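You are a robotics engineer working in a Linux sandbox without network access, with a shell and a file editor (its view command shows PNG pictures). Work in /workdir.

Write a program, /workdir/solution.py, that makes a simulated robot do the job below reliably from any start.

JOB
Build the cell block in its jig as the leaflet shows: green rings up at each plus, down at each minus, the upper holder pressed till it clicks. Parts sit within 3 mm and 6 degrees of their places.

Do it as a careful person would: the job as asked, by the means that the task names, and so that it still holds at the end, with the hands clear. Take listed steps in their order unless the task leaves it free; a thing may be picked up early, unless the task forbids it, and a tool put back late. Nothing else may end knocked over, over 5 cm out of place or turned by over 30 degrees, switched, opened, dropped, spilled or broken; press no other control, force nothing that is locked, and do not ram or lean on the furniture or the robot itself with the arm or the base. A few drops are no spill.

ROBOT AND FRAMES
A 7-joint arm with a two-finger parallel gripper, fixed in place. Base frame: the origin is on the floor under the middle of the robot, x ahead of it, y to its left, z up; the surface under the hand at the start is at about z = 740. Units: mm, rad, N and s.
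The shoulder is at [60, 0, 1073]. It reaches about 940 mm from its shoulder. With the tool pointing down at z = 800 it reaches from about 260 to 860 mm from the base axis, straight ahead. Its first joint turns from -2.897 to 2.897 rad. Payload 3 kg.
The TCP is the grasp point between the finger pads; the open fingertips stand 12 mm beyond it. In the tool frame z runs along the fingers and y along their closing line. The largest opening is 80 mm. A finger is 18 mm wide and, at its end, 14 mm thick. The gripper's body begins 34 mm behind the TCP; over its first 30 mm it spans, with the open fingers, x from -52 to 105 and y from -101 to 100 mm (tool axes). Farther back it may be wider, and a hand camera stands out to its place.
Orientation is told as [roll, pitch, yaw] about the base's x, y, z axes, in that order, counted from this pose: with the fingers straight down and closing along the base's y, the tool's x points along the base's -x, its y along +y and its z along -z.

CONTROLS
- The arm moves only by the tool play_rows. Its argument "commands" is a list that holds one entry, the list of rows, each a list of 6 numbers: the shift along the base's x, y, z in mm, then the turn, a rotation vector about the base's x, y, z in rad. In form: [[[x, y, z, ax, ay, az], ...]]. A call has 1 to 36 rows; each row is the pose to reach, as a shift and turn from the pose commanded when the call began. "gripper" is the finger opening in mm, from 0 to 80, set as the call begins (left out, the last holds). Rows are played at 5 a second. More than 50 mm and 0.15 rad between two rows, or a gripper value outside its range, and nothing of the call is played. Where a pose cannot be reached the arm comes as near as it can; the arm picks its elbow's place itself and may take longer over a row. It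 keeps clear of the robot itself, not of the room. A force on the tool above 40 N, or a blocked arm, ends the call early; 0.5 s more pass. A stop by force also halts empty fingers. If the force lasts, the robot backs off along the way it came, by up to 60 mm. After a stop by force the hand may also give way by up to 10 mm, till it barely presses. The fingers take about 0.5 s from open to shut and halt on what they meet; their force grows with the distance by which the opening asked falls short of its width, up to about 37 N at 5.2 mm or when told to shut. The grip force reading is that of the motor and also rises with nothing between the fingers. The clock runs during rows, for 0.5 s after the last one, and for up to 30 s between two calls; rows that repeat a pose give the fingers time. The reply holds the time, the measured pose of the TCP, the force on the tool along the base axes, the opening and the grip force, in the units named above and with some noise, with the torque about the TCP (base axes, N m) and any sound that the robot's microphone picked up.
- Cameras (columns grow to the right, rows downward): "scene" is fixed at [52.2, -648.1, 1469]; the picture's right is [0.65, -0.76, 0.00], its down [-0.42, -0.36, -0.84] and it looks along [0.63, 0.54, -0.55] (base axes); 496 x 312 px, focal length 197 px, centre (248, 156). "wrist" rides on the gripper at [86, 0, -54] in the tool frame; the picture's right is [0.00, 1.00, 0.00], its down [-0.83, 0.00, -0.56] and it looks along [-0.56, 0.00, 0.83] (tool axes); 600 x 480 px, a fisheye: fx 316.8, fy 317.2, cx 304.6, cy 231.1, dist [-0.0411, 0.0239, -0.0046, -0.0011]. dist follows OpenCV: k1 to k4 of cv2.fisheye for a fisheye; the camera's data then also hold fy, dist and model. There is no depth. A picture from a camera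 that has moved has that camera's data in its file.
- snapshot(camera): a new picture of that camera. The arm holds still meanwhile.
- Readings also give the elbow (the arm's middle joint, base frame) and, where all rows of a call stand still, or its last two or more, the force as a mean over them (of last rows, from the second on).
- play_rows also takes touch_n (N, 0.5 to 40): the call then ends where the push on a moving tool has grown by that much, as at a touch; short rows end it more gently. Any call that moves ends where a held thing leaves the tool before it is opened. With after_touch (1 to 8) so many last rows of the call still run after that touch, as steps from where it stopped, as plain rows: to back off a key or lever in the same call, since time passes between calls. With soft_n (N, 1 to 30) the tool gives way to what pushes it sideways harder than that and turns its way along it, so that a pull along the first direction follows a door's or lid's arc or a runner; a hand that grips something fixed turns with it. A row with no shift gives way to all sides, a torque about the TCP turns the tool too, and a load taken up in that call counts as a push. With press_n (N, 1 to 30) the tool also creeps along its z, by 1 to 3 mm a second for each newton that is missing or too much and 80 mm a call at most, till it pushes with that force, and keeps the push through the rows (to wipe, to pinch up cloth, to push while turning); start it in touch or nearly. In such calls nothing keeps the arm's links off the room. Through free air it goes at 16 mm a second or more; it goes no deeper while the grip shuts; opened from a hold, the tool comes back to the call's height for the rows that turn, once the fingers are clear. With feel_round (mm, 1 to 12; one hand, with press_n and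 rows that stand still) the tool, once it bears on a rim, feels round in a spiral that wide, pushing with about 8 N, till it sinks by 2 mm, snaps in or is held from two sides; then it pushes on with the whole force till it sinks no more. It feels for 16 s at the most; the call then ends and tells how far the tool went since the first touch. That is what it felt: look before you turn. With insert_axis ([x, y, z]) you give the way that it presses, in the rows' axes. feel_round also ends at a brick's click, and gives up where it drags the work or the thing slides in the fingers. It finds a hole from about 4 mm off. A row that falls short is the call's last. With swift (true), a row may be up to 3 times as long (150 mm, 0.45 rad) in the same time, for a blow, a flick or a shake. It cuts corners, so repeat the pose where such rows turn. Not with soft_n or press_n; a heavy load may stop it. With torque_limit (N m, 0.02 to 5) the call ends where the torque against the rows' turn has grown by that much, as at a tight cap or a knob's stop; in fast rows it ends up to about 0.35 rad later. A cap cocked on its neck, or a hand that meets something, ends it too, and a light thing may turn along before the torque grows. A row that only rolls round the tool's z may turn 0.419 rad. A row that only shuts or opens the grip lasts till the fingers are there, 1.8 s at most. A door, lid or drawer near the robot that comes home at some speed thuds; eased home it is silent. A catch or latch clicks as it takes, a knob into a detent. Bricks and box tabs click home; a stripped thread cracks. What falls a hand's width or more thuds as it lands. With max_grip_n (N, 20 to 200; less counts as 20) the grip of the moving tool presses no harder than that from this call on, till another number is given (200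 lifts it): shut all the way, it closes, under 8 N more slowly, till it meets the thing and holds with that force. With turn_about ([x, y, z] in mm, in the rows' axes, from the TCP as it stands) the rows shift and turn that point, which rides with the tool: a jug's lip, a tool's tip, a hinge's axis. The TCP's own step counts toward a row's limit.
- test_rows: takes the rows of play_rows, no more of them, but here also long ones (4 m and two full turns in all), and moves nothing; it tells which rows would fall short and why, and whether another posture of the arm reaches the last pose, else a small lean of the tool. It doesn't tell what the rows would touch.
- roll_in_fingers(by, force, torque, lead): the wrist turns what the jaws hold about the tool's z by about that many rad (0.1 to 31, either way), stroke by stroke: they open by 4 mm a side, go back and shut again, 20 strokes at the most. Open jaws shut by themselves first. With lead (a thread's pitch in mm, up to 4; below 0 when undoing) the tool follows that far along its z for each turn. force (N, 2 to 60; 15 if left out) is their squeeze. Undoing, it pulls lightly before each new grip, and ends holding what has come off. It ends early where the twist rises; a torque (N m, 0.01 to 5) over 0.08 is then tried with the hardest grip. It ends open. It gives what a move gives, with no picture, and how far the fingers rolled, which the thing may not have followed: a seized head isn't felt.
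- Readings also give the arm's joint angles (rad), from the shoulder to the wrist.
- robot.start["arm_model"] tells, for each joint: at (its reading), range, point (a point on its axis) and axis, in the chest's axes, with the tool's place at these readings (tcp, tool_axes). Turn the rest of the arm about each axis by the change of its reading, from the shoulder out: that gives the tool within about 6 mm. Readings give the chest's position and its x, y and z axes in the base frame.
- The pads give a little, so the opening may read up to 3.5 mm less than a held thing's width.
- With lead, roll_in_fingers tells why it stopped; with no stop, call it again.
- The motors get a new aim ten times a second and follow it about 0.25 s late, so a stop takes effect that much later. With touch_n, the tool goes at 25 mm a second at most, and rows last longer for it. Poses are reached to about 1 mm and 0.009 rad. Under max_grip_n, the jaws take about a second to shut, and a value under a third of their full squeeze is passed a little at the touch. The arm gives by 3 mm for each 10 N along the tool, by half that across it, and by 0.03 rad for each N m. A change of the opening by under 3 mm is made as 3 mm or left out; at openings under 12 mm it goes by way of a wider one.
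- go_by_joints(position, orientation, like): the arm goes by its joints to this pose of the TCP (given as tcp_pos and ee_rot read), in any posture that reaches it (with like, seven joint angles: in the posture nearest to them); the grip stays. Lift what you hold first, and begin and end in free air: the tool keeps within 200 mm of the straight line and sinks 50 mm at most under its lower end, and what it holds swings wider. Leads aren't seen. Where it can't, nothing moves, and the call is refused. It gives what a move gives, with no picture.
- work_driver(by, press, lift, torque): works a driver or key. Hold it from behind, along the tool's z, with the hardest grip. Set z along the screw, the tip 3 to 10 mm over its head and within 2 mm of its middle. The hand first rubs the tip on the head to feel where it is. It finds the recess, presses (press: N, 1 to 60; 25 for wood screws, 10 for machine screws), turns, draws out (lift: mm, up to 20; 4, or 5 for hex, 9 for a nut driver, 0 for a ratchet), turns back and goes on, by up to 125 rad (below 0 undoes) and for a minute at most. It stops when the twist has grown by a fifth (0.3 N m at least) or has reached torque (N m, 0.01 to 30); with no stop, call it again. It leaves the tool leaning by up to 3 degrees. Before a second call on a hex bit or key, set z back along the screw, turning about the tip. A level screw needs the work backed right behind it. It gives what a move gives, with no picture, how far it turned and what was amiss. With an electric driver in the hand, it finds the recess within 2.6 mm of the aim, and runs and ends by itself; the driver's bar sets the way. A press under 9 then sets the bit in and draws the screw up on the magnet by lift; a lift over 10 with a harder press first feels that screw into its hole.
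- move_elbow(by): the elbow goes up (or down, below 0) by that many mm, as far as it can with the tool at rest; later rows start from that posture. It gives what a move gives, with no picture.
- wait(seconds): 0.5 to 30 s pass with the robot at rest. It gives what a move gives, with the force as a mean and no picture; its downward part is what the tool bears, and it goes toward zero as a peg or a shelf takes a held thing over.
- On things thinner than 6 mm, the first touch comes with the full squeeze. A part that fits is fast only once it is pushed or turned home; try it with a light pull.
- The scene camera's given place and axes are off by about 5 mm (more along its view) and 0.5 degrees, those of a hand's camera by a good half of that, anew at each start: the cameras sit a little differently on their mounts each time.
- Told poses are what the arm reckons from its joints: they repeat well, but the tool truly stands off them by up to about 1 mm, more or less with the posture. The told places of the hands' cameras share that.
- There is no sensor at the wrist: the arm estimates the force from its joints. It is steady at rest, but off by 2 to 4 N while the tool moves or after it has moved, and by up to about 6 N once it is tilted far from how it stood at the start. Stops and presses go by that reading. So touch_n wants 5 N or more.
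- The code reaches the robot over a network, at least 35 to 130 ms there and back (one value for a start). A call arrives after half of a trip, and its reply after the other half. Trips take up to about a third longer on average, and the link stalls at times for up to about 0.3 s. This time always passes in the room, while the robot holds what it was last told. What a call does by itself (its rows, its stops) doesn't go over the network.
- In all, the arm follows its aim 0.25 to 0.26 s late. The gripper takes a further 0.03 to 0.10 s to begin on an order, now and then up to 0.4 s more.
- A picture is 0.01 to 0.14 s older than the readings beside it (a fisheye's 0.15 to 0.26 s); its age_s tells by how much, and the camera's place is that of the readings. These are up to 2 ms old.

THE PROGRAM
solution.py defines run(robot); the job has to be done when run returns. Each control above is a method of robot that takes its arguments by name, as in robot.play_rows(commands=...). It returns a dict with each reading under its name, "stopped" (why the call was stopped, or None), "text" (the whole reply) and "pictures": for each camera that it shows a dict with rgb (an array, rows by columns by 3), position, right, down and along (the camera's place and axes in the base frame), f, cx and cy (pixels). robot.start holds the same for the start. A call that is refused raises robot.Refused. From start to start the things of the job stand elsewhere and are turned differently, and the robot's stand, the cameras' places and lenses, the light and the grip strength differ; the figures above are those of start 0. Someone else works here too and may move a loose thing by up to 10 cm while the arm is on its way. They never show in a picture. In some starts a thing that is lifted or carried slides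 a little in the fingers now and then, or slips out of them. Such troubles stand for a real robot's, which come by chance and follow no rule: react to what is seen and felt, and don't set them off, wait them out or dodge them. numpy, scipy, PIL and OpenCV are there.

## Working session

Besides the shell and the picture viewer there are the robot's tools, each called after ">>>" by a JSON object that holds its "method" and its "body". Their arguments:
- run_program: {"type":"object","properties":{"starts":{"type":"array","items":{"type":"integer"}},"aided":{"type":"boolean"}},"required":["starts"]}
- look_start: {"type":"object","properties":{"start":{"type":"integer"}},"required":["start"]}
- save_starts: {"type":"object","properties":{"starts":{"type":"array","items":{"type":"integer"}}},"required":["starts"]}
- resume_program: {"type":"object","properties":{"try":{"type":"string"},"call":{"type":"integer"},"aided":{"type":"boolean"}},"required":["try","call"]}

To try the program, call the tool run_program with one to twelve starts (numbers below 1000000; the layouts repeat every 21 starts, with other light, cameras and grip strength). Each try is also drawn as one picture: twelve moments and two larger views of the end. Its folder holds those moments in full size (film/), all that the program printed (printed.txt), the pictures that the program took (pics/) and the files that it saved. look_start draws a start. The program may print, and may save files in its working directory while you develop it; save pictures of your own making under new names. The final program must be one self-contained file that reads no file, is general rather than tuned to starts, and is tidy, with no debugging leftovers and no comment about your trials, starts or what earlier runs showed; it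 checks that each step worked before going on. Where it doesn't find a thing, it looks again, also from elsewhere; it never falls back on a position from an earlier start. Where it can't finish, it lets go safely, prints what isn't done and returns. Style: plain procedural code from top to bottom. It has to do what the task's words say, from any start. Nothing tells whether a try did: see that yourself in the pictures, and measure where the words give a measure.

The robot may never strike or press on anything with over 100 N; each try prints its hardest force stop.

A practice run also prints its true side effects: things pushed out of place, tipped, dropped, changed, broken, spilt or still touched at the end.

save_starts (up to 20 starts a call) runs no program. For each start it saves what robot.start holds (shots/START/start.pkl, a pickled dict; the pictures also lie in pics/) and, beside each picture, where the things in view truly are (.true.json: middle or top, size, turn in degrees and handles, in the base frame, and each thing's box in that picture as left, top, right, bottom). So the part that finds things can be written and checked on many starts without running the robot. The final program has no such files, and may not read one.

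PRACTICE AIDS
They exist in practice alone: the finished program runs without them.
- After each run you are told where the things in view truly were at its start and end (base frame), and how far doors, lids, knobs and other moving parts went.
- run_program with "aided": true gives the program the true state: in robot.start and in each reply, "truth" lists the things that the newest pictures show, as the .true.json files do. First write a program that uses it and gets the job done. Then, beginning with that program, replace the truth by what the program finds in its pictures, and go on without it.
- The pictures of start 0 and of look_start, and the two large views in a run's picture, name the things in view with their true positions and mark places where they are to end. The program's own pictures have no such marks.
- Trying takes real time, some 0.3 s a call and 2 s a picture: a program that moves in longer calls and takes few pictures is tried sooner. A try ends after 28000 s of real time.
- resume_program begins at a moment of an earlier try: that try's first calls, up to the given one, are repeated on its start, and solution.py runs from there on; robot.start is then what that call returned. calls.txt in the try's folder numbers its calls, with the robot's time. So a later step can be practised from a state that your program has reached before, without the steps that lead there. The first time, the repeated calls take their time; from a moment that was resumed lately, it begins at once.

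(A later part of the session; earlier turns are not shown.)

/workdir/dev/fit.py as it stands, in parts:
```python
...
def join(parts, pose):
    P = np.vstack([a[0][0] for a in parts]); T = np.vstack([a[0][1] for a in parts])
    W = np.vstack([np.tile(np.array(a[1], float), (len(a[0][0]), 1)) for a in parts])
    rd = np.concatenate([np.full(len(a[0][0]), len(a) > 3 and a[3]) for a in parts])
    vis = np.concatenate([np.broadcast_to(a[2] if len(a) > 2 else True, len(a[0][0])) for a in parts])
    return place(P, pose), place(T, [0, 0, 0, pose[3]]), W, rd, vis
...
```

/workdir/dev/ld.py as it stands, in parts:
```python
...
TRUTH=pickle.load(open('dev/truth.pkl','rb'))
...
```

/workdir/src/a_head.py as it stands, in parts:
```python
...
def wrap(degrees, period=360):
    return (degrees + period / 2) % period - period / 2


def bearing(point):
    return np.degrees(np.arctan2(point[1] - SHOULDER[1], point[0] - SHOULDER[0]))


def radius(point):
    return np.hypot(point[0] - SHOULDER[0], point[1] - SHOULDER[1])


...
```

```bash
cd /workdir; cat src/f_find.py src/g_plan.py src/h_hand.py
```

```text
# ---------------------------------------------------------------- finding the things

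def find_jig(view):
    views = [view]
    start = bearing(S['tool'][:3, 3])
    for azimuth in (0, -35, 35, None):
        for _, x, y, yaw in search(views, 'jig', polar(450, start / 2, 0), 550, 0.55):
            T, share = fit(thing('jig', flat(x, y, TABLE + 8.2, yaw)), views[-1:], [8, 8, 0, 0, 0, 4])
            if share > 0.35:
                return thing('jig', T)
        if azimuth is not None:
            views.append(look_from(tool_pose(polar(480, azimuth, 1040), azimuth)))
    raise Trouble('the jig was not found')


def calibrate(jig):
    """Look at the jig from several sides, and solve for its pose and the camera's true mount."""
    middle, ahead = jig['pose'][:3, 3], yaw_of(jig['pose']) + 90
    views = [look_from(facing(middle, ahead + yaw, distance, slant))
             for yaw, distance, slant in ((-80, 270, 22), (0, 330, 30), (0, 250, 0), (90, 270, 22), (170, 270, 15))]
    jig['pose'], share = fit(jig, views, [8, 8, 0.2, 0.15, 0.15, 3], reaches=(8, 5, 3, 2, 2),
                             mount_spread=[3, 3, 3, 0.7, 0.7, 0.7])
    if share < 0.5:
        raise Trouble('the jig could not be measured')
    return views


def survey(jig):
    """Pictures of the whole bench."""
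    middle = bearing(jig['pose'][:3, 3])
    stops = [(480, a) for a in (38, -18, -48)] + [(720, a) for a in (-50, -29, -8, 13, 34)]
    views = []
    for distance, azimuth in stops:
        T = tool_pose(polar(distance, middle + azimuth, 1020), middle + azimuth)
        glide(T)
        views.append(look())
    return views


def known(kind, placed=None):
    return [item for item in S['things'] if item['kind'] == kind and placed in (None, 'placed' in item)]


def nearby(item, distance=170):
    """The other things that may hide this one."""
    return [other for other in S['things'] if other is not item and other['kind'] != 'leaflet'
            and np.linalg.norm(other['pose'][:2, 3] - item['pose'][:2, 3]) < distance]


def best_views(views, point, count=3):
    """The views that show a point from nearest by."""
    showing = [view for view in views if labels_at(view, project(move(inv(camera_of(view)), point))) != HIDDEN]
    return sorted(showing, key=lambda view: np.linalg.norm(camera_of(view)[:3, 3] - point))[:count]


def refit(item, views, shift=4.0, reaches=(8, 5, 3, 2), others=None):
    """Fit a thing that rests on something: it is free to shift and turn, hardly to rise or tilt."""
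    level = pose(rotation=item['pose'][:3, :3].T)
    if item['kind'] == 'cell' and abs(item['pose'][2, 2]) > 0.7:
        spread, level = [shift, shift, 3, 0.7, 0.7, 0], level @ pose((0, 0, 35))
    else:
        spread = [shift, shift, 0.7, 0.2, 0.2, shift]
    return fit(item, views, spread, nearby(item) if others is None else others, reaches, level)


def guesses(pattern, x, y, yaw):
    """The kind of thing and the poses that a match of a pattern stands for."""
    if pattern.endswith('end'):
        return 'cell', [pose((x, y, TABLE + 38), turn('x', 0 if pattern == 'plus end' else 180))]
    if pattern == 'lying cell':
        return 'cell', [flat(x, y, TABLE + 10.5, yaw + a) @ pose(rotation=turn('y', 90)) for a in (0, 180)]
    if pattern == 'stand':
        return 'board', [flat(x, y, TABLE + 7.5, yaw + a) @ pose((0, d, 0)) for a in (0, 180) for d in (-17, 0, 17)]
    return pattern, [flat(x, y, TABLE, yaw)]


def add_things(pattern, views, wanted, least):
    """Add up to `wanted` things that match a pattern and whose outline confirms it."""
    jig = S['jig']['pose']
    if wanted <= 0:
        return
    for _, x, y, yaw in search(views, pattern, polar(600, bearing(jig[:3, 3]) - 8, 0), 640, least)[:wanted + 8]:
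        u, v, _ = move(inv(jig), (x, y, 0))
        if wanted <= 0 or radius((x, y)) > 1000 or (abs(u) < 80 and abs(v) < 32):
            continue
        kind, poses = guesses(pattern, x, y, yaw)
        showing = best_views(views, poses[0][:3, 3])
        T, share = max((refit(thing(kind, T), showing) for T in poses), key=lambda result: result[1])
        if share > 0.4 and all(np.linalg.norm(T[:2, 3] - other['pose'][:2, 3]) > 15 for other in known(kind)):
            S['things'].append(thing(kind, T))
            wanted -= 1


def take_stock():
    """Survey the bench and list anew all that is not yet built in."""
    jig = S['jig']
    views = survey(jig)
    S['things'] = [item for item in S['things'] if 'placed' in item]
    S['things'] += [thing('leaflet', flat(x, y, TABLE, yaw) @ pose(rotation=turn('x', -30))) for _, x, y, yaw
                    in search(views, 'leaflet', polar(850, bearing(jig['pose'][:3, 3]) - 5, 0), 200, 0.6)[:1]]
    add_things('caddy', views, 2, 0.4)
    for pattern, least in (('plus end', 0.42), ('minus end', 0.6), ('lying cell', 0.25)):
        add_things(pattern, views, 12 - len(known('cell')), least)
    for pattern, kind, count in (('lower holder',) * 2 + (1,), ('upper holder',) * 2 + (1,),
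                                 ('stand', 'board', 1), ('plate', 'plate', 3)):
        add_things(pattern, views, count - len(known(kind)), 0.45)
    for board in known('board', placed=False):
        S['stand'] = thing('stand', raised(board['pose'], -7.5))
    S['things'] += [S['stand']] if 'stand' in S else []


# ---------------------------------------------------------------- choosing a grasp

def cloud(kind):
    """Points that fill a thing's shape."""
    clouds = S.setdefault('clouds', {})
    if kind not in clouds:
        points = []
        for part in SHAPES[kind]:
            low, high = np.r_[part['outline'].min(0), part['z'][0]], np.r_[part['outline'].max(0), part['z'][1]]
            axes = [np.linspace(a, b, int((b - a) / 9) + 2) for a, b in zip(low, high)]
            grid = np.stack(np.meshgrid(*axes), -1).reshape(-1, 3)
            edges = part['edges'][:, 0]
            points += [grid[(grid @ part['normals'].T <= part['offsets'] + 0.01).all(1)],
                       edges[(edges[:, 2] > high[2] - 0.01) | (np.arange(len(edges)) % 5 == 0)]]
        clouds[kind] = np.vstack(points)
    return clouds[kind]


def obstacles(middle, without):
    points = np.vstack([move(item['pose'], cloud(item['kind'])) for item in S['things'] if item is not without])
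    return points[np.linalg.norm(points[:, :2] - middle[:2], axis=1) < 300]


def clearance(T, opening, points):
    """The least distance of the hand at T from these points and from the bench."""
    y = opening / 2
    boxes = np.array([[(-9, y, -3), (9, y + 14, 12)], [(-10, y, -34), (10, y + 22, -3)],
                      [(-52, -101, -220), (105, 101, -34)]], float)
    lowest = T[2, 3] + np.minimum(boxes[:, 0] * T[2, :3], boxes[:, 1] * T[2, :3]).sum(1)
    lowest = min(lowest[2], *(lowest[:2] - abs(T[2, 1]) * (2 * y + 22) * (T[2, 1] > 0)))
    p = move(inv(T), points[points[:, 2] > lowest - 12])
    p[:, 1] = abs(p[:, 1])
    gaps = [np.linalg.norm(np.maximum(np.maximum(low - p, p - high), 0), axis=1).min(initial=12) for low, high in boxes]
    return min(*gaps, 4 * (lowest - TABLE))


def grasp(item, point, yaw, tilt, opening, width, cost=0.0, drop=0.0):
    """A way to hold a thing: the tool at a point, tilted about the fingers' closing line.

    `drop` is how far over its seat the thing has to be let go.
    """
    T = tool_pose(point, yaw) @ pose(rotation=turn('y', tilt))
    return {'grip': inv(T) @ item['pose'], 'opening': opening, 'width': width, 'drop': drop,
            'cost': cost + abs(tilt) / 2}


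TILTS = (0, 7, -7, 14, -14, 22, -22, 30, -30, 38, -38)


def grasps(item):
    T, kind = item['pose'], item['kind']
    yaw = yaw_of(T)
    if kind == 'cell':
        top = T[:3, 3] + 35 * T[:3, 2] * np.sign(T[2, 2])
        return ([grasp(item, top - (0, 0, 8), a, tilt, 33, 21) for a in range(0, 360, 15) for tilt in TILTS]
                + [grasp(item, top + (0, 0, 3.5), a, 0, 33, 21, 25, 10) for a in range(0, 360, 15)])
    if kind == 'lower holder':
        return [grasp(item, move(T, (s * 80.2, 0, 74.5)), yaw + 90 * t, tilt, 22, 4.6)
                for s in BOTH for t in BOTH for tilt in TILTS[:5]]
    if kind == 'upper holder':
        return [grasp(item, move(T, (x, 0, 14.5)), yaw + a, tilt, 72, 59.5, abs(x) / 3)
                for x in (0, 24.5, -24.5, 49, -49) for a in (0, 180) for tilt in TILTS[:7]]
    if kind == 'plate':
        return [grasp(item, move(T, (0, 0, 15 + abs(tilt) / 12)), yaw + a, tilt, 20, 0.6)
                for a in (0, 180) for tilt in TILTS]
    return [grasp(item, move(T, (x, 0, 67 + abs(tilt) / 12)), yaw + a, tilt, 22, 1.6, abs(x) / 3, 17)
            for x in (0, 25, -25, 50, -50) for a in (0, 180) for tilt in TILTS]


def rating(T, opening, points):
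    """What it costs to put the hand at T; infinite where it cannot go."""
    if min(reach_left(T), reach_left(above(T))) < 8:
        return np.inf
    gap = clearance(T, opening, points)
    twist = abs(angles_of(T)[0] - bearing(T[:3, 3]) - 30)
    return np.inf if gap < 1.2 else 40 / gap + twist / 60


def best_seat(hold, seats, points):
    """Of the poses that a held thing may end in, the one that suits the hand best: (cost, pose)."""
    return min(((rating(raised(seat, hold['drop']) @ inv(hold['grip']), hold['width'] + 6, points), seat)
                for seat in seats), key=lambda option: option[0])


def choose_grasp(item, seats, options):
    """The best grasp that serves both for picking a thing up and for setting it on one of the seats."""
    here, there = obstacles(item['pose'][:3, 3], item), obstacles(seats[0][:3, 3], item)
    best, choice = np.inf, None
    for hold in sorted(options, key=lambda hold: hold['cost']):
        cost = hold['cost'] + rating(item['pose'] @ inv(hold['grip']), hold['opening'], here)
        if cost + 3 < best:
            cost += best_seat(hold, seats, there)[0]
            if cost < best:
                best, choice = cost, hold
    return choice


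# ---------------------------------------------------------------- picking and placing

def backed(T, distance):
    return T @ pose((0, 0, -distance))


def locate(item, views, least=0.4):
    """Measure a thing where it is expected."""
    T, share = refit(item, views)
    if share < least:
        raise Trouble(f"the {item['kind']} is not where it was")
    item['pose'] = T


def pick(item, hold):
    """Take a last look at a thing, grip it and lift it."""
    T = item['pose'] @ inv(hold['grip'])
    yaw, *lean = angles_of(T)
    over = facing(T[:3, 3], yaw, 150, 8, lean)
    while reach_left(over) < 8:
        over[:3, 3] = polar(radius(over[:3, 3]) - 10, bearing(over[:3, 3]), over[2, 3])
    views = [look_from(over, gripper=float(hold['opening']))]
    locate(item, views)
    glide(raised(backed(item['pose'] @ inv(hold['grip']), 25), 20))
    locate(item, views + [look()])
    T = item['pose'] @ inv(hold['grip'])
    glide(backed(T, 25))
    settle(backed(T, 25), 0.4)
    glide(T, pace=5, touch_n=12)
    S['held'] = item
    item['hold'] = dict(hold, grip=inv(S['tool']) @ item['pose'])
    width = fingers(0)
    debug('pick', item['kind'], as_step(inv(T) @ S['tool']), 'width', width, S['reading']['gripper_force'])
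    if not -4 < width - hold['width'] < 2:
        raise Trouble(f"the fingers missed the {item['kind']}")
    glide(raised(S['aim'], 25), pace=8)


def measure_grip(item, view):
    """Find how the held thing sits in the fingers."""
    item['pose'] = view['tool'] @ item['hold']['grip']
    T, share = fit(item, [view], [3, 1, 4, 1, 6, 1], (), (10, 6, 3, 2), inv(item['hold']['grip']))
    debug('grip', as_step(inv(view['tool']) @ T @ inv(item['hold']['grip'])), round(share, 2))
    if share < 0.35:
        raise Trouble(f"the {item['kind']} is not in the fingers as it should be")
    item['pose'], item['hold']['grip'] = T, inv(view['tool']) @ T


def set_down(item, base, seats, entry):
    """Carry the held thing to one of its seats (poses on the thing `base`), lower it in and let go.

    `entry` is how far over the seat it may first touch.
    """
    hold = item['hold']
    _, seat = best_seat(hold, [base['pose'] @ seat for seat in seats], obstacles(base['pose'][:3, 3], item))
    seat = inv(base['pose']) @ seat

    def tool_at(height):
        return raised(base['pose'] @ seat, height) @ inv(hold['grip'])

    view = look_from(tool_at(HOVER[item['kind']]))
    measure_grip(item, view)
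    T, share = refit(base, [view], 1.0, (4, 3, 2))
    debug('base', as_step(inv(base['pose']) @ T), round(share, 2))
    if share > 0.4:
        base['pose'] = T
    glide(tool_at(HOVER[item['kind']]), tool_at(entry + 3), pace=12)
    settle(tool_at(entry + 3))
    debug('settled', as_step(inv(tool_at(entry + 3)) @ S['tool']), S['reading']['contact_force'])
    goal = tool_at(hold['drop'])
    stopped = follow(leg(S['aim'], goal, 2) + [goal] * 2, touch_n=9)
    debug('down', stopped, as_step(inv(goal) @ S['tool']), S['reading']['contact_force'])
    fingers(hold['width'] + 6)
    S['held'] = None
    item['pose'] = base['pose'] @ seat
    glide(raised(S['aim'], 25), pace=8)
    glide(raised(S['aim'], 25))
    T, share = refit(item, [look()])
    debug('placed', as_step(inv(item['pose']) @ T), round(share, 2))
    item['pose'], item['placed'] = T, True


HOVER = {'lower holder': 30, 'cell': 85, 'board': 90, 'upper holder': 35, 'plate': 30}
```

```bash
cd /workdir; cat dev/mk.py dev/hook.py dev/ex3.py dev/ld.py dev/bundle.py dev/t12.py
```

```text
import sys,glob,base64,zlib
"""mk.py main.py [run call]"""
s=''.join(open(f).read() for f in sorted(glob.glob('/workdir/src/*.py')))+open('/workdir/dev/hook.py').read()
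if len(sys.argv)>2:
    d=open(glob.glob(f'/workdir/runs/{sys.argv[2]}*/state_{sys.argv[3]}.pkl')[0],'rb').read()
    s+=f'RESUME=({sys.argv[3]},{base64.b64encode(zlib.compress(d))!r})\n'
open('/workdir/solution.py','w').write(s+open(sys.argv[1]).read())

# ---- development hooks
import pickle, time, base64, zlib
LOG=[]; TR={}; CALLS=[0]; RESUME=None
_make_view=make_view
def make_view(picture, opening):
    v=_make_view(picture, opening); q=dict(picture); q['opening']=opening; q['call']=CALLS[0]
    q['things']=pickle.loads(pickle.dumps(S.get('things',[]))); LOG.append(q); v['n']=len(LOG)-1
    return v
def debug(*a): print(f'[{CALLS[0]} p{len(LOG)-1}]',*a)
class Proxy:
    def __init__(s,r): s.r=r
    def __getattr__(s,k):
        f=getattr(s.r,k)
        if k not in ('play_rows','snapshot','wait','go_by_joints','move_elbow','test_rows'): return f
        def g(**kw):
            r=f(**kw); CALLS[0]+=1
            for t in r.get('truth',[]): TR[(t['name'],tuple(t['centre']))]=t
            S['truth']=r.get('truth',S.get('truth'))
            snd={q:r[q] for q in r if 'sound' in q or 'heard' in q}
            if r.get('stopped') or any(snd.values()): debug('>>',r['stopped'],snd)
            return r
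        return g
def dump(**more):
    pickle.dump(dict(pics=LOG,truth=list(TR.values()),mount=S['mount'],lens=S['lens'],err=S['mount error'],things=S.get('things'),**more),open('log.pkl','wb'))
def checkpoint(tag=''):
    pickle.dump({k:v for k,v in S.items() if k not in('robot','rays','clouds')},open(f'state_{CALLS[0]}.pkl','wb')); debug('CHECKPOINT',tag)
def restore(robot):
    S.update(pickle.loads(zlib.decompress(base64.b64decode(RESUME[1])))); CALLS[0]=RESUME[0]
    S['robot']=Proxy(robot); S['rays']=rays(np.dstack(np.meshgrid(np.arange(600),np.arange(480))).astype(float))
np.set_printoptions(precision=2,suppress=True,linewidth=170)
def run(robot):
    try:
        if RESUME: restore(robot)
        else:
            S['robot']=Proxy(robot); note(robot.start); S['aim']=S['tool']; learn_camera(robot.start['pictures']['wrist'],S['tool'])
            S['jig']=jig=find_jig(make_view(robot.start['pictures']['wrist'],80)); calibrate(jig); jig['placed']=True; S['things']=[jig]; take_stock()
            checkpoint('stock')
        jig=S['jig']; low=known('lower holder')[0]
        if 'placed' not in low:
            seats=[np.eye(4),flat(0,0,0,180)]
            pick(low,choose_grasp(low,[jig['pose']@s for s in seats],grasps(low))); set_down(low,jig,seats,8)
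            if abs(wrap(yaw_of(low['pose'])-yaw_of(jig['pose'])))>90: low['pose']=low['pose']@flat(0,0,0,180)
            checkpoint('lower')
        order=[(u,v,1) for v in (17.5,-17.5) for u in COLUMNS[0::2]]+[(u,v,-1) for v in (17.5,-17.5) for u in COLUMNS[1::2]]
        for u,v,sign in order[len(known('cell',True)):]:
            cell=min((c for c in known('cell',False) if c['pose'][2,2]*sign>.7),key=lambda c:radius(c['pose'][:3,3]))
            seats=[flat(u,v,36.8,a)@pose(rotation=turn('x',90-90*sign)) for a in range(0,360,15)]
            hold=choose_grasp(cell,[low['pose']@s for s in seats],grasps(cell)); debug('cell',cell['pose'][:3,3],angles_of(cell['pose']@inv(hold['grip'])),hold['drop'])
            pick(cell,hold); set_down(cell,low,seats,13.5); checkpoint('cell')
    finally: dump()
import glob, pickle, sys, os
os.chdir('/workdir')
for f in sorted(glob.glob('/workdir/src/*.py')): exec(compile(open(f).read(), f, 'exec'), globals())
PAL={MAT:(60,110,60),PURPLE:(200,0,200),BLUE:(255,80,0),ORANGE:(0,140,255),YELLOW:(0,255,255),RED:(0,0,255),BLACK:(0,0,0),GREY:(200,200,200),PCB:(0,255,0),RING:(200,255,150),HIDDEN:(90,60,60)}
def paint(l):
    o=np.zeros(l.shape+(3,),np.uint8)
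    for k,c in PAL.items(): o[l==k]=c
    return o
def tile(ims, cols, path='dev/a.png'):
    ims=[i if i.ndim==3 else np.dstack([i]*3) for i in ims]
    h = max(i.shape[0] for i in ims); w = max(i.shape[1] for i in ims)
    ims = [np.pad(i, ((0, h - i.shape[0]), (0, w - i.shape[1]), (0, 0))) for i in ims]
    while len(ims) % cols: ims.append(np.zeros_like(ims[0]))
    cv2.imwrite(path, np.vstack([np.hstack(ims[i:i + cols]) for i in range(0, len(ims), cols)]))
import time, json
def startpic(s):
    d=pickle.load(open(f'shots/{s}/start.pkl','rb'))
    return d
def toolof(r): return pose(r['tcp_pos'], Rotation.from_euler('xyz', r['ee_rot']).as_matrix() @ FINGERS_DOWN)
def begin(s):
    d=startpic(s); learn_camera(d['pictures']['wrist'], toolof(d)); return d
TRUTH=pickle.load(open('dev/truth.pkl','rb'))
def overlay(view,items,others=(),sc=3,pad=15,g=.8,reach=2,crop=None):
    O=[outline(view,it,[o for o in list(others)+list(items) if o is not it]) for it in items]
    uv=np.vstack([o[1] for o in O])
    if not len(uv): return np.zeros((5,5,3),np.uint8)
    x0,y0=np.maximum(uv.min(0)-pad,0).astype(int); x1,y1=np.minimum(uv.max(0)+pad,[600,480]).astype(int)
    if crop: x0,y0,x1,y1=crop
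    im=(255*np.clip(view['rgb'][y0:y1,x0:x1,::-1]/255.,0,1)**g).astype(np.uint8)
    im=cv2.resize(im,None,fx=sc,fy=sc,interpolation=cv2.INTER_CUBIC)
    for P,px,n,c in O:
        if not len(P): continue
        out,ok=find_edges(view,px,n,c,reach)
        for (u,v),o,k in zip(px,out,ok):
            cv2.circle(im,(int(((u-x0+.5)*sc-.5)*16),int(((v-y0+.5)*sc-.5)*16)),16,(0,0,255) if k and abs(o)<.6 else (0,255,255) if k else (255,255,0),-1,cv2.LINE_AA,4)
    return im
np.set_printoptions(precision=2,suppress=True,linewidth=170)
def survey_of(s,run='008'):
    begin(s); L,T=pickle.load(open(f'runs/{run}_start{s}/views.pkl','rb'))
    return [make_view(p,p.get('opening',80)) for t,p in L],T
def load(run):
    D=pickle.load(open(glob.glob(f'runs/{run}/log.pkl')[0],'rb')); S['lens']=D['lens']; S['mount']=D['mount']; S['mount error']=D['err']
    S['rays']=rays(np.dstack(np.meshgrid(np.arange(600),np.arange(480))).astype(float))
    return D
def views_of(D,idx=None):
    return [make_view(D['pics'][i],D['pics'][i]['opening']) for i in (range(len(D['pics'])) if idx is None else idx)]
def desc(T):
    z=T[:3,2]; return f'[{T[0,3]:.2f} {T[1,3]:.2f} {T[2,3]:.2f} yaw {yaw_of(T):.2f} tilt {np.degrees(z[0]):.2f} {np.degrees(z[1]):.2f}]'
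def debug(*a): print(*a)
from scipy.spatial import cKDTree
import scipy.sparse as sp
def bundle(kind, build, dims, free, groups, reaches=(3,2,2), lens=(), mount=True, sel=None, verbose=True):
    """groups: list of dict(D=log, items=[dict(pose, views, spread, others)]). dims shared."""
    dims=dict(dims)
    for g in groups: g.setdefault('lens',np.zeros(6)); g.setdefault('err',g['D']['err'].copy())
    def use(g,err=None,l=None):
        l=g['lens'] if l is None else l
        f,m,k=g['D']['lens']; k=k.copy(); k[-2]+=l[3]*.01; k[-3]+=l[5]*.01
        S['lens']=(f*(1+l[0]*.01)*np.array([1,1+l[4]*.01]),m+l[1:3],k); S['mount']=g['D']['mount']; S['mount error']=g['err'] if err is None else err
    def pts(d): return np.vstack([p['edges'] for p in build(d)])
    for reach in reaches:
        SHAPES[kind]=build(dims); E0=pts(dims); P0=E0[:,0]; tree=cKDTree(P0)
        part=np.concatenate([np.full(len(p['edges']),i) for i,p in enumerate(SHAPES[kind])])
        dP={}
        for k in free:
            for h in (1e-3,-1e-3):
                Q=pts({**dims,k:dims[k]+h})[:,0]
                if Q.shape==P0.shape: dP[k]=(Q-P0)/h; break
            else: raise Exception(k)
        rows=[];ne=len(free); cols=ne; prior=[1/3.**2]*ne; x0=[0]*ne; info=[]
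        for g in groups:
            g['c']=cols; cols+=12; prior+=list(1/np.array([3,3,3,.7,.7,.7])**2 if mount else [1e9]*6)+[1/3.**2 if i in lens else 1e9 for i in range(6)]
            x0+=list(g['err'] if mount else np.zeros(6))+list(g['lens'])
            for it in g['items']:
                it['c']=cols; cols+=6; prior+=list(1/np.maximum(it['spread'],1e-5)**2); x0+=list(as_step(inv(it.setdefault('p0',it['pose']))@it['pose']))
        Js=[];es=[]
        for gi,g in enumerate(groups):
            for it in g['items']:
                for vi,v in enumerate(it['views']):
                    use(g); P,px,n,c=outline(v,thing(kind,it['pose']),it.get('others',[]))
                    if not len(P): continue
                    out,ok=find_edges(v,px,n,c,reach); idx=tree.query(P)[1]
                    if sel: ok&=sel(E0[idx],part[idx])
                    P,tg,n,idx=P[ok],(px+out[:,None]*n)[ok],n[ok],idx[ok]
                    def er(P=P,T=it['pose']): return ((project(move(inv(camera_of(v))@T,P))-tg)*n).sum(1)
                    e=er(); J=np.zeros((len(e),cols))
                    for j,k in enumerate(free): J[:,j]=(er(P+.01*dP[k][idx])-e)/.01
                    for j in range(6):
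                        d=np.eye(6)[j]*.01
                        use(g); J[:,it['c']+j]=(er(T=it['pose']@nudge(d))-e)/.01
                        use(g,err=g['err']+d); J[:,g['c']+j]=(er()-e)/.01
                        use(g,l=g['lens']+d); J[:,g['c']+6+j]=(er()-e)/.01
                    Js.append(sp.csr_matrix(J)); es.append(e); info.append(np.c_[np.full(len(e),gi),np.full(len(e),vi),part[idx],E0[idx,3,2],tg])
        J=sp.vstack(Js); e=np.concatenate(es); prior=np.array(prior); x0=np.array(x0,float); dx=np.zeros(cols)
        for _ in range(8):
            r=e+J@dx; w=.2/.3**2/(1+(r/(.2*reach))**2)
            dx=-np.linalg.solve((J.T@J.multiply(w[:,None])).toarray()+np.diag(prior),J.T@(w*e)+prior*x0)
        for j,k in enumerate(free): dims[k]+=dx[j]
        for g in groups:
            g['err']=g['err']+dx[g['c']:g['c']+6]; g['lens']=g['lens']+dx[g['c']+6:g['c']+12]
            for it in g['items']: it['pose']=it['pose']@nudge(dx[it['c']:it['c']+6])
    r=e+J@dx; SHAPES[kind]=build(dims)
    if verbose: print('n',len(r),'mad',np.median(abs(r)).round(3),{k:round(float(dims[k]),2) for k in free})
    return dims,r,np.vstack(info),use
exec(open('/workdir/dev/ld.py').read()); exec(open('/workdir/dev/bundle.py').read())
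D=load('009_start0'); V=views_of(D); L=pickle.load(open('dev/v5.pkl','rb')); W=[make_view(p,80) for t,p in L if t=='board']; D['err']=S['mount error']=pickle.load(open('dev/err0.pkl','rb'))
B=flat(703.67,609.27,747,-15)
def stand(q): return [box(ORANGE,-q['l'],q['l'],-q['w'],q['w'],0,q['h']),box(ORANGE,-q['rl'],q['rl'],-q['rw'],q['rw'],q['h'],q['rh'])]
G=[dict(D=D,items=[dict(pose=raised(B,-7.5),views=W+V[-2:],spread=[2,1,.3,.1,.1,1],others=[thing('board',B)])])]
d=dict(l=47,w=24,h=8.1,rl=47,rw=9,rh=18)
d,r,I,use=bundle('stand',stand,d,list(d),G,mount=False,reaches=(8,5,3,2)); st=thing('stand',G[0]['items'][0]['pose']); print(desc(st['pose']))
def board(q): return [box(PCB,-q['l'],q['l'],-.8,.8,0,q['h']),box(GREY,q['c0'],q['c1'],-q['ct'],-.8,q['cz0'],q['cz1']),box(BLACK,q['b0'],q['b1'],-q['bt'],-.8,q['bz0'],q['bz1'])]+[box(BLACK,q['s']+q['p']*i-q['sw'],q['s']+q['p']*i+q['sw'],-q['bt'],-.8,q['sz0'],q['sz1']) for i in range(4)]
d=dict(l=77,h=66,c0=34,c1=63,ct=5,cz0=17,cz1=25,b0=-62,b1=-45,bt=2.3,bz0=15,bz1=32,s=-29,p=14,sw=4.7,sz0=16,sz1=26)
G=[dict(D=D,items=[dict(pose=B,views=W[:3]+V[-1:],spread=[2,1,1,.5,.1,1],others=[st])])]
d,r,I,use=bundle('board',board,d,list(d),G,mount=False,reaches=(8,5,3,2)); b=thing('board',G[0]['items'][0]['pose']); print(desc(b['pose']))
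ims=[overlay(v,[b,st],sc=2,g=.8) for v in (W[1],W[4])]
N=[make_view(p,80) for t,p in L if t=='ni']
def plate(q): return [box(GREY,-q['l'],q['l'],-q['w'],q['w'],0,.4),box(GREY,-7,7,-.3,.3,.4,20)]
t=[t for t in D['truth'] if 'nickel' in t['name']]; t=min(t,key=lambda t:np.linalg.norm(N[0]['tool'][:2,3]-t['centre'][:2]))
G=[dict(D=D,items=[dict(pose=flat(*t['centre'][:2],740,t['yaw']),views=N,spread=[2,2,1,.1,.1,1])])]
d,r,I,use=bundle('plate',plate,dict(l=22.5,w=27),['l','w'],G,mount=False,reaches=(5,3,2)); print(desc(G[0]['items'][0]['pose']))
ims+=[overlay(v,[thing('plate',G[0]['items'][0]['pose'])],sc=3,g=.8) for v in (N[0],N[3])]
tile(ims,4)
```

```bash
cd /workdir; ls runs; cat runs/010_start0/printed.txt | head -120; tail -20 runs/010_start0/calls.txt
```

```text
002_start1
003_start0
004_start0
005_start0
006_start0
007_start0
007_start13
007_start15
007_start17
007_start2
007_start8
008_start13
008_start15
008_start17
008_start2
009_start0
009_start13
009_start15
009_start16
009_start2
009_start6
010_start0
010_start16
[26 p13] CHECKPOINT stock
[33 p15] pick lower holder [-0.33 -0.11 -0.26  0.2  -0.15 -0.18] width 4.4 37.4
[36 p16] grip [-0.5   0.34 -0.95 -0.27  0.35 -0.37] 0.86
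[36 p16] base [ 0.1   0.27  0.14 -0.11  0.03 -0.02] 0.85
[41 p16] settled [ 0.19  0.05  0.37 -0.01 -0.04 -0.05] [-0.1, -0.3, 0.9]
[42 p16] >> stopped in row 8: the force on the tool changed by as much as was asked; the commanded pose now lies on the row's line, as far along as the tool got {}
[42 p16] down stopped in row 8: the force on the tool changed by as much as was asked; the commanded pose now lies on the row's line, as far along as the tool got [-0.23  0.12 -2.63 -0.01  0.19 -0.05] [1.1, 0.3, 3.3]
[46 p17] placed [ 0.04  0.2   1.77 -0.12 -0.18 -0.09] 0.86
[46 p17] CHECKPOINT lower
[46 p17] cell [643.99  -7.22 775.27] [30.  0.  0.] 0.0
[54 p19] pick cell [ 0.23  0.01  0.14  0.02 -0.02 -0.08] width 20.9 37.2
[57 p20] grip [ 1.34  0.89 -0.96  0.28 -0.7   0.16] 0.62
[57 p20] base [0.55 0.27 0.97 0.09 0.01 0.07] 0.92
[64 p20] settled [ 0.26  0.18  0.06 -0.01  0.03 -0.06] [1.3, -0.6, -0.5]
[65 p20] down None [-0.26  0.69 -0.35 -0.01  0.03 -0.06] [-0.5, 0.2, 1.1]
[69 p21] placed [ 0.41 -0.09 -0.16  0.05 -0.33  0.  ] 0.87
[69 p21] CHECKPOINT cell
[69 p21] cell [572.57 315.11 775.22] [60.  0. -0.] 0.0
[76 p23] pick cell [ 0.33 -0.07 -0.25 -0.15 -0.07  0.02] width 20.9 36.7
[79 p24] grip [ 0.86  0.57 -0.81  0.77 -0.77  0.14] 0.63
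[79 p24] base [-0.12 -0.12 -0.52 -0.    0.04  0.1 ] 0.91
[86 p24] settled [-0.26 -0.31  0.23 -0.23  0.1  -0.27] [1.4, -0.7, 0.2]
[87 p24] down None [-0.48 -0.1  -0.77 -0.23  0.15 -0.15] [-0.2, -0.4, 3.2]
[91 p25] placed [ 0.32 -0.02 -0.5   0.06  0.32  0.  ] 0.89
[91 p25] CHECKPOINT cell
[91 p25] cell [ 727.09 -147.59  780.49] [45.  0. -0.] 0.0
[101 p27] pick cell [ 0.34  0.11 -0.13  0.15 -0.09  0.02] width 20.9 37.4
[104 p28] grip [ 1.1   0.88 -1.18  0.21 -0.9   0.1 ] 0.55
[104 p28] base [ 0.15  0.24 -0.01  0.08  0.11 -0.08] 0.73
[111 p28] settled [0.28 0.09 0.36 0.1  0.17 0.41] [1.3, -0.7, 0.1]
[112 p28] down None [ 0.02  0.08 -0.94  0.1   0.17  0.41] [-1.2, 0.1, 4.6]
[116 p29] placed [ 0.15 -0.09 -0.72 -0.04  0.48 -0.  ] 0.81
[116 p29] CHECKPOINT cell
[116 p29] cell [833.26   9.88 774.26] [15. -0. -0.] 0.0
[124 p31] pick cell [-0.3  -0.65  0.47 -0.17  0.14 -0.01] width 20.7 37.3
[127 p32] grip [ 0.38  0.17 -0.01  0.1   0.3   0.21] 0.52
[127 p32] base [ 0.09 -0.3  -0.55 -0.08  0.01  0.09] 0.89
[134 p32] settled [ 0.36 -0.24  0.13 -0.2  -0.35 -0.26] [2.1, -0.5, 0.1]
[135 p32] down None [ 0.13 -0.02 -1.17 -0.09 -0.35 -0.26] [0.8, -1.8, 4.3]
[139 p33] placed [-0.85 -0.2   1.6  -0.3   0.26 -0.  ] 0.85
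[139 p33] CHECKPOINT cell
[139 p33] cell [655.12 520.22 775.01] [75.  0.  0.] 0.0
[146 p35] pick cell [ 0.11  0.27  0.29  0.19 -0.33 -0.23] width 20.7 37.0
[149 p36] grip [ 1.05  1.07 -0.79 -0.13 -0.54 -0.05] 0.43
[149 p36] base [ 0.18  0.16  0.2   0.02 -0.17 -0.01] 0.87
[150 p36] settled [ 0.02 -0.01  0.37 -0.19 -0.07 -0.19] [2.2, 0.8, 1.9]
[151 p36] down None [ 0.18 -0.04 -1.02 -0.19 -0.19 -0.19] [-0.8, -0.5, 5.1]
[155 p37] placed [-0.32 -0.85  0.49 -0.64  0.4   0.  ] 0.75
[155 p37] CHECKPOINT cell
[155 p37] cell [775.84 431.1  780.84] [60.   12.12 -7.  ] 0.0
[162 p39] pick cell [ 0.05  0.56  0.13 -0.24 -0.24 -0.19] width 20.7 36.9
[165 p40] grip [-0.02  1.35 -0.5   0.39 -0.48 -0.01] 0.67
[165 p40] base [-0.29 -0.1   0.21  0.01 -0.04 -0.05] 0.86
[172 p40] settled [-0.15 -0.74 -0.3  -0.21  0.02  0.19] [-0.3, -2.5, -0.1]
[173 p40] >> stopped in row 5: the force on the tool changed by as much as was asked; the commanded pose now lies on the row's line, as far along as the tool got {}
[173 p40] down stopped in row 5: the force on the tool changed by as much as was asked; the commanded pose now lies on the row's line, as far along as the tool got [ -2.99  -0.59 -13.2   -0.21   0.02   0.19] [0.9, -2.4, 2.5]
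[177 p41] placed [ 0. -0.  0.  0. -0.  0.] 0.0
[177 p41] CHECKPOINT cell
[177 p41] cell [ 680.72 -102.15  782.29] [15.  0. -0.] 0.0
[185 p43] pick cell [0.16 0.38 0.31 0.06 0.06 0.17] width 20.9 36.9
[188 p44] grip [ 1.56  0.79 -1.4  -0.22  2.67 -0.25] 0.65
[188 p44] base [ 0.12  0.21 -0.14  0.02 -0.02 -0.09] 0.78
[189 p44] settled [-0.    0.04  0.06 -0.   -0.24  0.05] [1.6, -3.3, 1.5]
[190 p44] down None [-0.06  0.64 -1.34 -0.12 -0.35  0.05] [-1.3, -0.6, 6.2]
[194 p45] placed [ 0.43 -0.27  0.64  0.31 -0.92 -0.  ] 0.93
[194 p45] CHECKPOINT cell
[194 p45] cell [ 681.1  -193.62  781.33] [15.  0. -0.] 0.0
[205 p47] pick cell [ 0.65  0.32 -0.66 -0.01 -0.05 -0.  ] width 20.7 36.8
[208 p48] grip [ 2.01  0.57 -1.61  0.12  0.53  0.39] 0.64
[208 p48] base [ 0.01 -0.2  -0.85 -0.12  0.09 -0.03] 0.44
[214 p48] settled [-0.01 -0.18 -0.27 -0.05  0.09 -0.14] [0.5, -1.0, 0.6]
[215 p48] >> stopped in row 9: the force on the tool changed by as much as was asked; the commanded pose now lies on the row's line, as far along as the tool got {}
[215 p48] down stopped in row 9: the force on the tool changed by as much as was asked; the commanded pose now lies on the row's line, as far along as the tool got [ 0.09  0.52 -2.57 -0.05  0.09 -0.14] [0.6, -0.5, 4.4]
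[219 p49] placed [ 0.06  0.04 -0.53  0.22 -1.08  0.  ] 0.94
[219 p49] CHECKPOINT cell
[219 p49] cell [ 726.98 -194.03  782.1 ] [15. -0. -0.] 0.0
[226 p51] pick cell [-0.52  0.4  -0.38 -0.06 -0.06  0.18] width 20.7 36.7
[229 p52] grip [ 2.01  1.08 -1.48 -0.55  2.93  0.29] 0.63
[229 p52] base [ 0.09  0.1   0.11  0.12  0.02 -0.09] 0.63
[231 p52] settled [-0.02 -0.19 -0.07 -0.19  0.08  0.05] [0.4, -1.4, -0.5]
[232 p52] down None [ 0.19  0.2  -2.09 -0.19  0.08  0.05] [-0.3, -1.0, 7.0]
[236 p53] placed [-0.1   0.64 -0.19 -0.27 -0.98  0.  ] 0.8
[236 p53] CHECKPOINT cell
[236 p53] cell [731.79 418.59 782.82] [90. -0.  0.] 10
[246 p55] pick cell [ 0.69 -0.33 -0.34 -0.22 -0.22  0.33] width 19.8 36.9
[250 p56] grip [ 3.15  0.01 -3.28 -0.89 -1.58  0.23] 0.47
[250 p56] base [ 0.07 -0.01  0.15  0.08  0.04  0.38] 0.64
[257 p56] settled [ 0.69 -0.14  0.09 -0.09 -0.21  0.02] [0.2, -0.8, 1.8]
[258 p56] down None [ 0.61 -0.26  0.79  0.02 -0.21  0.02] [0.8, -0.7, 2.6]
[262 p57] placed [-0.83 -0.81  1.04 -0.42 -1.18  0.  ] 0.82
[262 p57] CHECKPOINT cell
Traceback (most recent call last):
  File "solution.py", line 897, in run
    hold=choose_grasp(cell,[low['pose']@s for s in seats],grasps(cell)); debug('cell',cell['pose'][:3,3],angles_of(cell['pose']@inv(hold['grip'])),hold['drop'])
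                                                                                                                                    ~~~~^^^^^^^^
TypeError: 'NoneType' object is not subscriptable
243 431.9 s play_rows
244 433.1 s play_rows
245 435.2 s play_rows
246 436.8 s play_rows
247 438.6 s play_rows
248 445.8 s play_rows
249 447.6 s play_rows
250 447.6 s snapshot
251 450.2 s play_rows
252 451.4 s play_rows
253 452.6 s play_rows
254 453.8 s play_rows
255 455.0 s play_rows
256 456.1 s play_rows
257 457.3 s play_rows
258 459.1 s play_rows
259 460.5 s play_rows
260 462.3 s play_rows
261 463.5 s play_rows
262 463.5 s snapshot
```

View /workdir/start0/pics/000_scene.png

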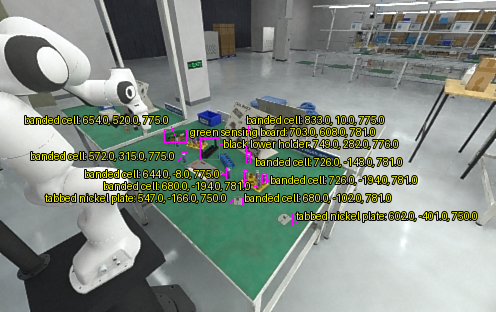

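View /workdir/dev/a.png

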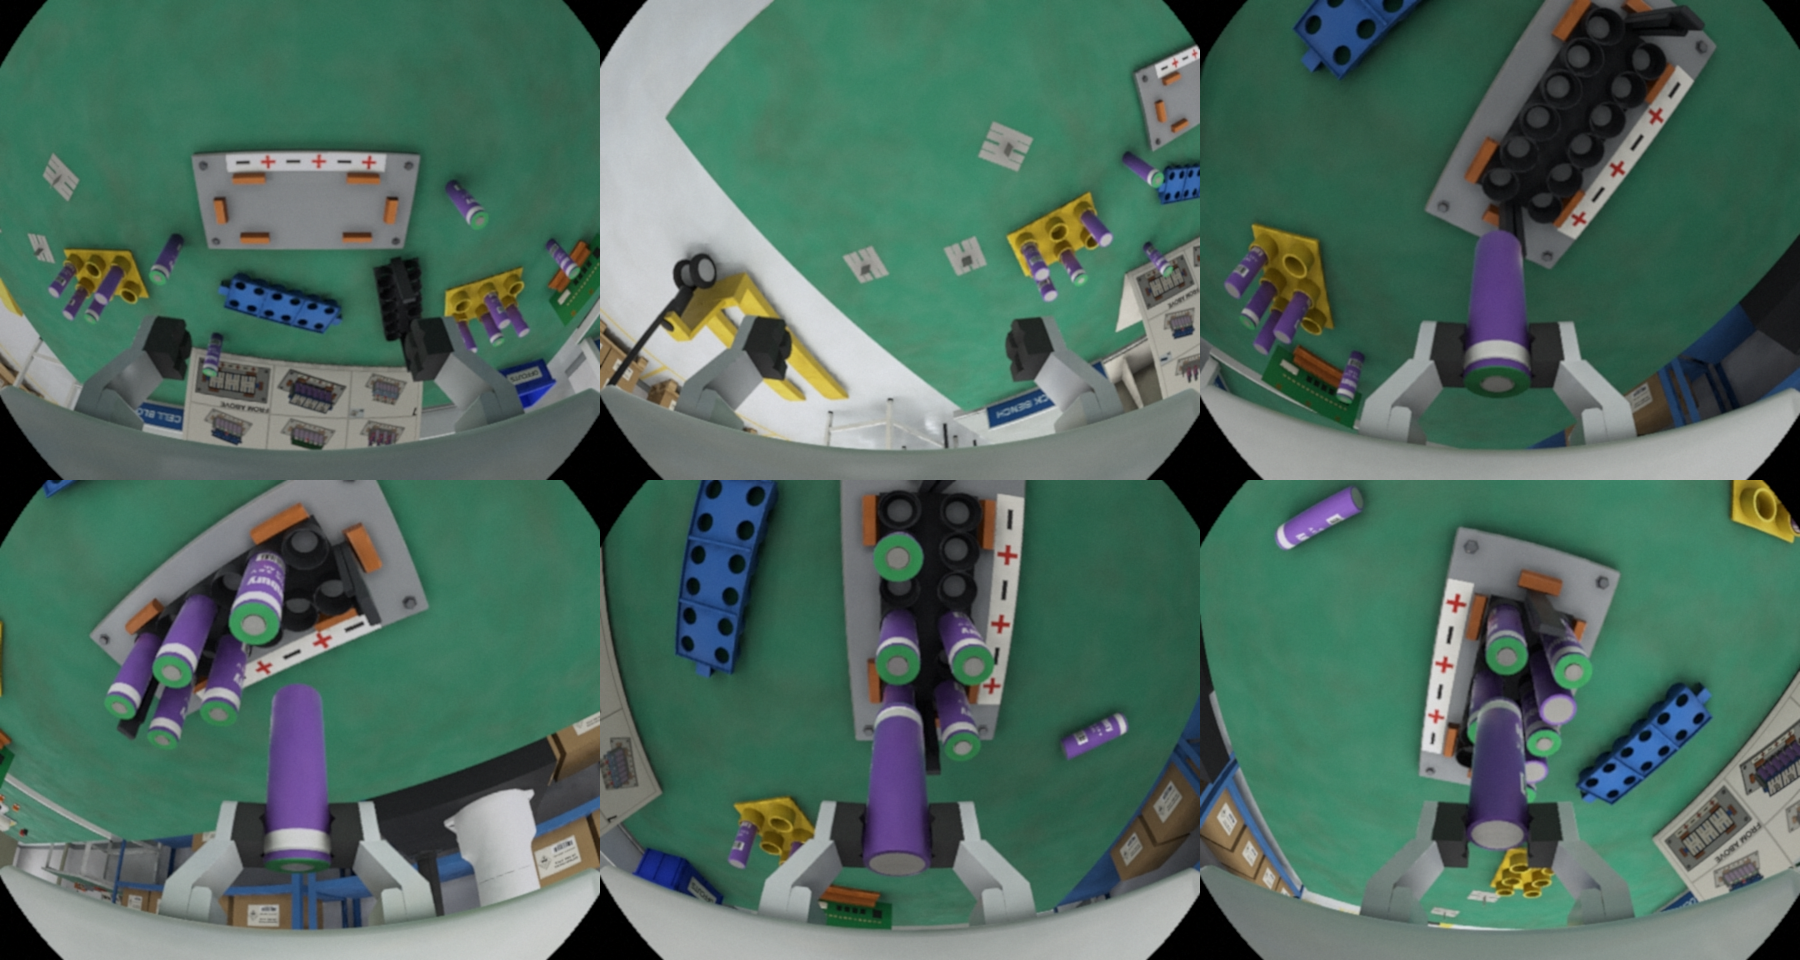

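```bash
cd /workdir; cat > dev/t18.py <<'E'
exec(open('/workdir/dev/ld.py').read())
print(type(TRUTH), len(TRUTH)); 
for s in sorted(TRUTH):
    T=TRUTH[s]
    L=T if isinstance(T,list) else list(T.values())
    if s==0: print(L[0])
    out=[]
    for key in ('board','lower','upper','nickel','cell'):
        xs=[t for t in L if key in t['name']]
        if key=='cell': out.append('cell '+str(len(xs))+' '+' '.join(f"{r:.0f}" for r in sorted([radius(t['centre']) for t in xs])[-4:]))
        else: out.append(key[:3]+' '+' '.join(f"{radius(t['centre']):.0f}/{wrap(t['yaw']-bearing(t['centre']),180):.0f}" for t in xs))
    print(s,' | '.join(out))
E
python dev/t18.py; cat dev/reach.py; cat dev/t15.py
```

```text
<class 'dict'> 20
{'name': 'black lower holder', 'centre': [749.0, 282.0, 776.0], 'size': [166.0, 60.0, 73.0], 'yaw': 16.0, 'tilt': 0, 'foot_top_z': [740.0, 813.0], 'box': [257, 305, 313, 390]}
0 boa 885/-58 | low 744/-6 | upp  | nic 674/-63 515/-31 | cell 12 791 825 836 848
1 boa 759/-34 | low 700/78 | upp  | nic 480/-17 594/-43 | cell 12 760 786 801 878
2 boa 904/-64 | low 745/62 | upp  | nic 526/-75 466/-68 | cell 12 796 816 837 877
3 boa 772/-41 | low 753/-64 | upp  | nic 737/-88 573/-0 | cell 12 776 802 831 869
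4 boa 852/-68 | low 731/-16 | upp  | nic 426/-11 641/16 | cell 12 774 805 816 884
5 boa 827/-19 | low 787/-34 | upp  | nic 727/21 482/-55 | cell 12 798 819 839 880
6 boa 783/-62 | low 804/-9 | upp  | nic 865/-20 853/-35 | cell 12 784 786 803 825
7 boa 747/89 | low 726/-17 | upp  | nic 559/-43 749/86 | cell 12 797 814 836 861
8 boa 821/-65 | low 733/-85 | upp  | nic 819/-71 752/27 | cell 12 718 727 740 749
9 boa 858/-17 | low 701/87 | upp  | nic 484/61 581/42 | cell 12 729 754 807 830
10 boa 837/-41 | low 689/-23 | upp  | nic 519/27 843/-35 | cell 12 730 747 761 778
11 boa 899/-39 | low 730/-32 | upp  | nic 485/89 516/-79 | cell 12 777 788 825 868
12 boa 811/-71 | low 712/-60 | upp  | nic 521/20 805/-2 | cell 12 750 777 807 835
13 boa 771/-62 | low 719/-58 | upp  | nic 753/-75 583/-42 | cell 12 761 796 803 847
14 boa 864/-34 | low 733/73 | upp  | nic 401/37 556/73 | cell 12 789 792 822 856
15 boa 792/-78 | low 747/-66 | upp  | nic 507/72 604/38 | cell 12 802 819 841 865
16 boa 843/-36 | low 700/53 | upp  | nic 714/49 874/-82 | cell 12 759 794 800 866
17 boa 860/-62 | low 748/-67 | upp  | nic 712/11 771/55 | cell 12 811 819 842 867
18 boa 863/-37 | low 755/16 | upp  | nic 754/-83 665/-77 | cell 12 779 820 821 868
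19 boa 847/-53 | low 720/86 | upp  | nic 803/4 693/-2 | cell 12 750 796 826 828
import sys; sys.path.insert(0,'dev')
from lib import *
SH=np.array([60,0,1073.])
def stretch(p,z):
    f=p-207*z-SH; a=f@z; return np.hypot(a,np.linalg.norm(f-a*z)-88)
T={}
for s in range(20):
    seen={}
    for c in ['scene','wrist']:
        for t in json.load(open(f'shots/{s}/pics/000_{c}.true.json'))['things']: seen[(t['name'],tuple(t['centre']))]=t
    T[s]=list(seen.values())
    b=[t for t in T[s] if 'board' in t['name']][0]; y=np.radians(b['yaw']); d=np.array([np.cos(y),np.sin(y),0]); c=np.array(b['centre'])
    if d@(c-SH)<0: d=-d
    out=[]
    for off in (0,30,60):
        out.append([int(stretch(np.array([c[0],c[1],812])-off*d,d*np.sin(np.radians(t))+[0,0,-np.cos(np.radians(t))])) for t in (0,15,30,45)])
    cs=sorted([(int(np.hypot(t['centre'][0]-60,t['centre'][1])),t['tilt'],int(t['centre'][2])) for t in T[s] if 'cell' in t['name']])[::-1]
    h=[t for t in T[s] if 'lower' in t['name']][0]
    print(s,out,cs[:3],len(cs),sum(c[1]==0 for c in cs),sum(c[2]==775 for c in cs),'low',int(np.hypot(h['centre'][0]-60,h['centre'][1])), 'ni',[int(np.hypot(t['centre'][0]-60,t['centre'][1])) for t in T[s] if 'nickel' in t['name']])
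pickle.dump(T,open('dev/truth.pkl','wb'))
exec(open('/workdir/dev/ld.py').read())
ST=pickle.load(open('dev/things.pkl','rb'))
for s in ST:
    S['things']=ST[s]; jig=known('jig')[0]; t=time.time(); print(s)
    low=known('lower holder')[0]; seats=[jig['pose']@q for q in (np.eye(4),flat(0,0,0,180))]
    def show(it,h):
        if h is None: print('  ',it['kind'],round(radius(it['pose'][:3,3])),'NONE',end=';'); return
        T=it['pose']@inv(h['grip']); a=angles_of(T); print('  ',it['kind'][:3],round(radius(it['pose'][:3,3])),f"y{a[0]-bearing(T[:3,3]):.0f} t{np.hypot(*a[1:]):.0f} c{h['cost']:.0f}",end=';')
    show(low,choose_grasp(low,seats,grasps(low))); low['pose']=jig['pose']; low['placed']=1
    order=[(u,v,1) for v in (17.5,-17.5) for u in COLUMNS[0::2]]+[(u,v,-1) for v in (17.5,-17.5) for u in COLUMNS[1::2]]
    for u,v,sign in order:
        cs=[c for c in known('cell',False) if c['pose'][2,2]*sign>.7]
        if not cs: continue
        cell=min(cs,key=lambda c:radius(c['pose'][:3,3])); seats=[low['pose']@flat(u,v,36.8,a)@pose(rotation=turn('x',90-90*sign)) for a in range(0,360,15)]
        show(cell,choose_grasp(cell,seats,grasps(cell))); cell['pose']=seats[0]; cell['placed']=1
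    print()
    b=known('board')[0]; seats=[low['pose']@flat(0,0,2,a) for a in (0,180)]; show(b,choose_grasp(b,seats,grasps(b))); b['pose']=seats[0]
    b=known('upper holder')[0]; seats=[low['pose']@flat(0,0,62.5,a) for a in (0,180)]; show(b,choose_grasp(b,seats,grasps(b))); b['pose']=seats[0]
    for p,u in zip(known('plate'),POCKETS):
        seats=[low['pose']@flat(u,0,74.2,a) for a in (0,180)]; show(p,choose_grasp(p,seats,grasps(p))); p['pose']=seats[0]
    print(round(time.time()-t,1))
```

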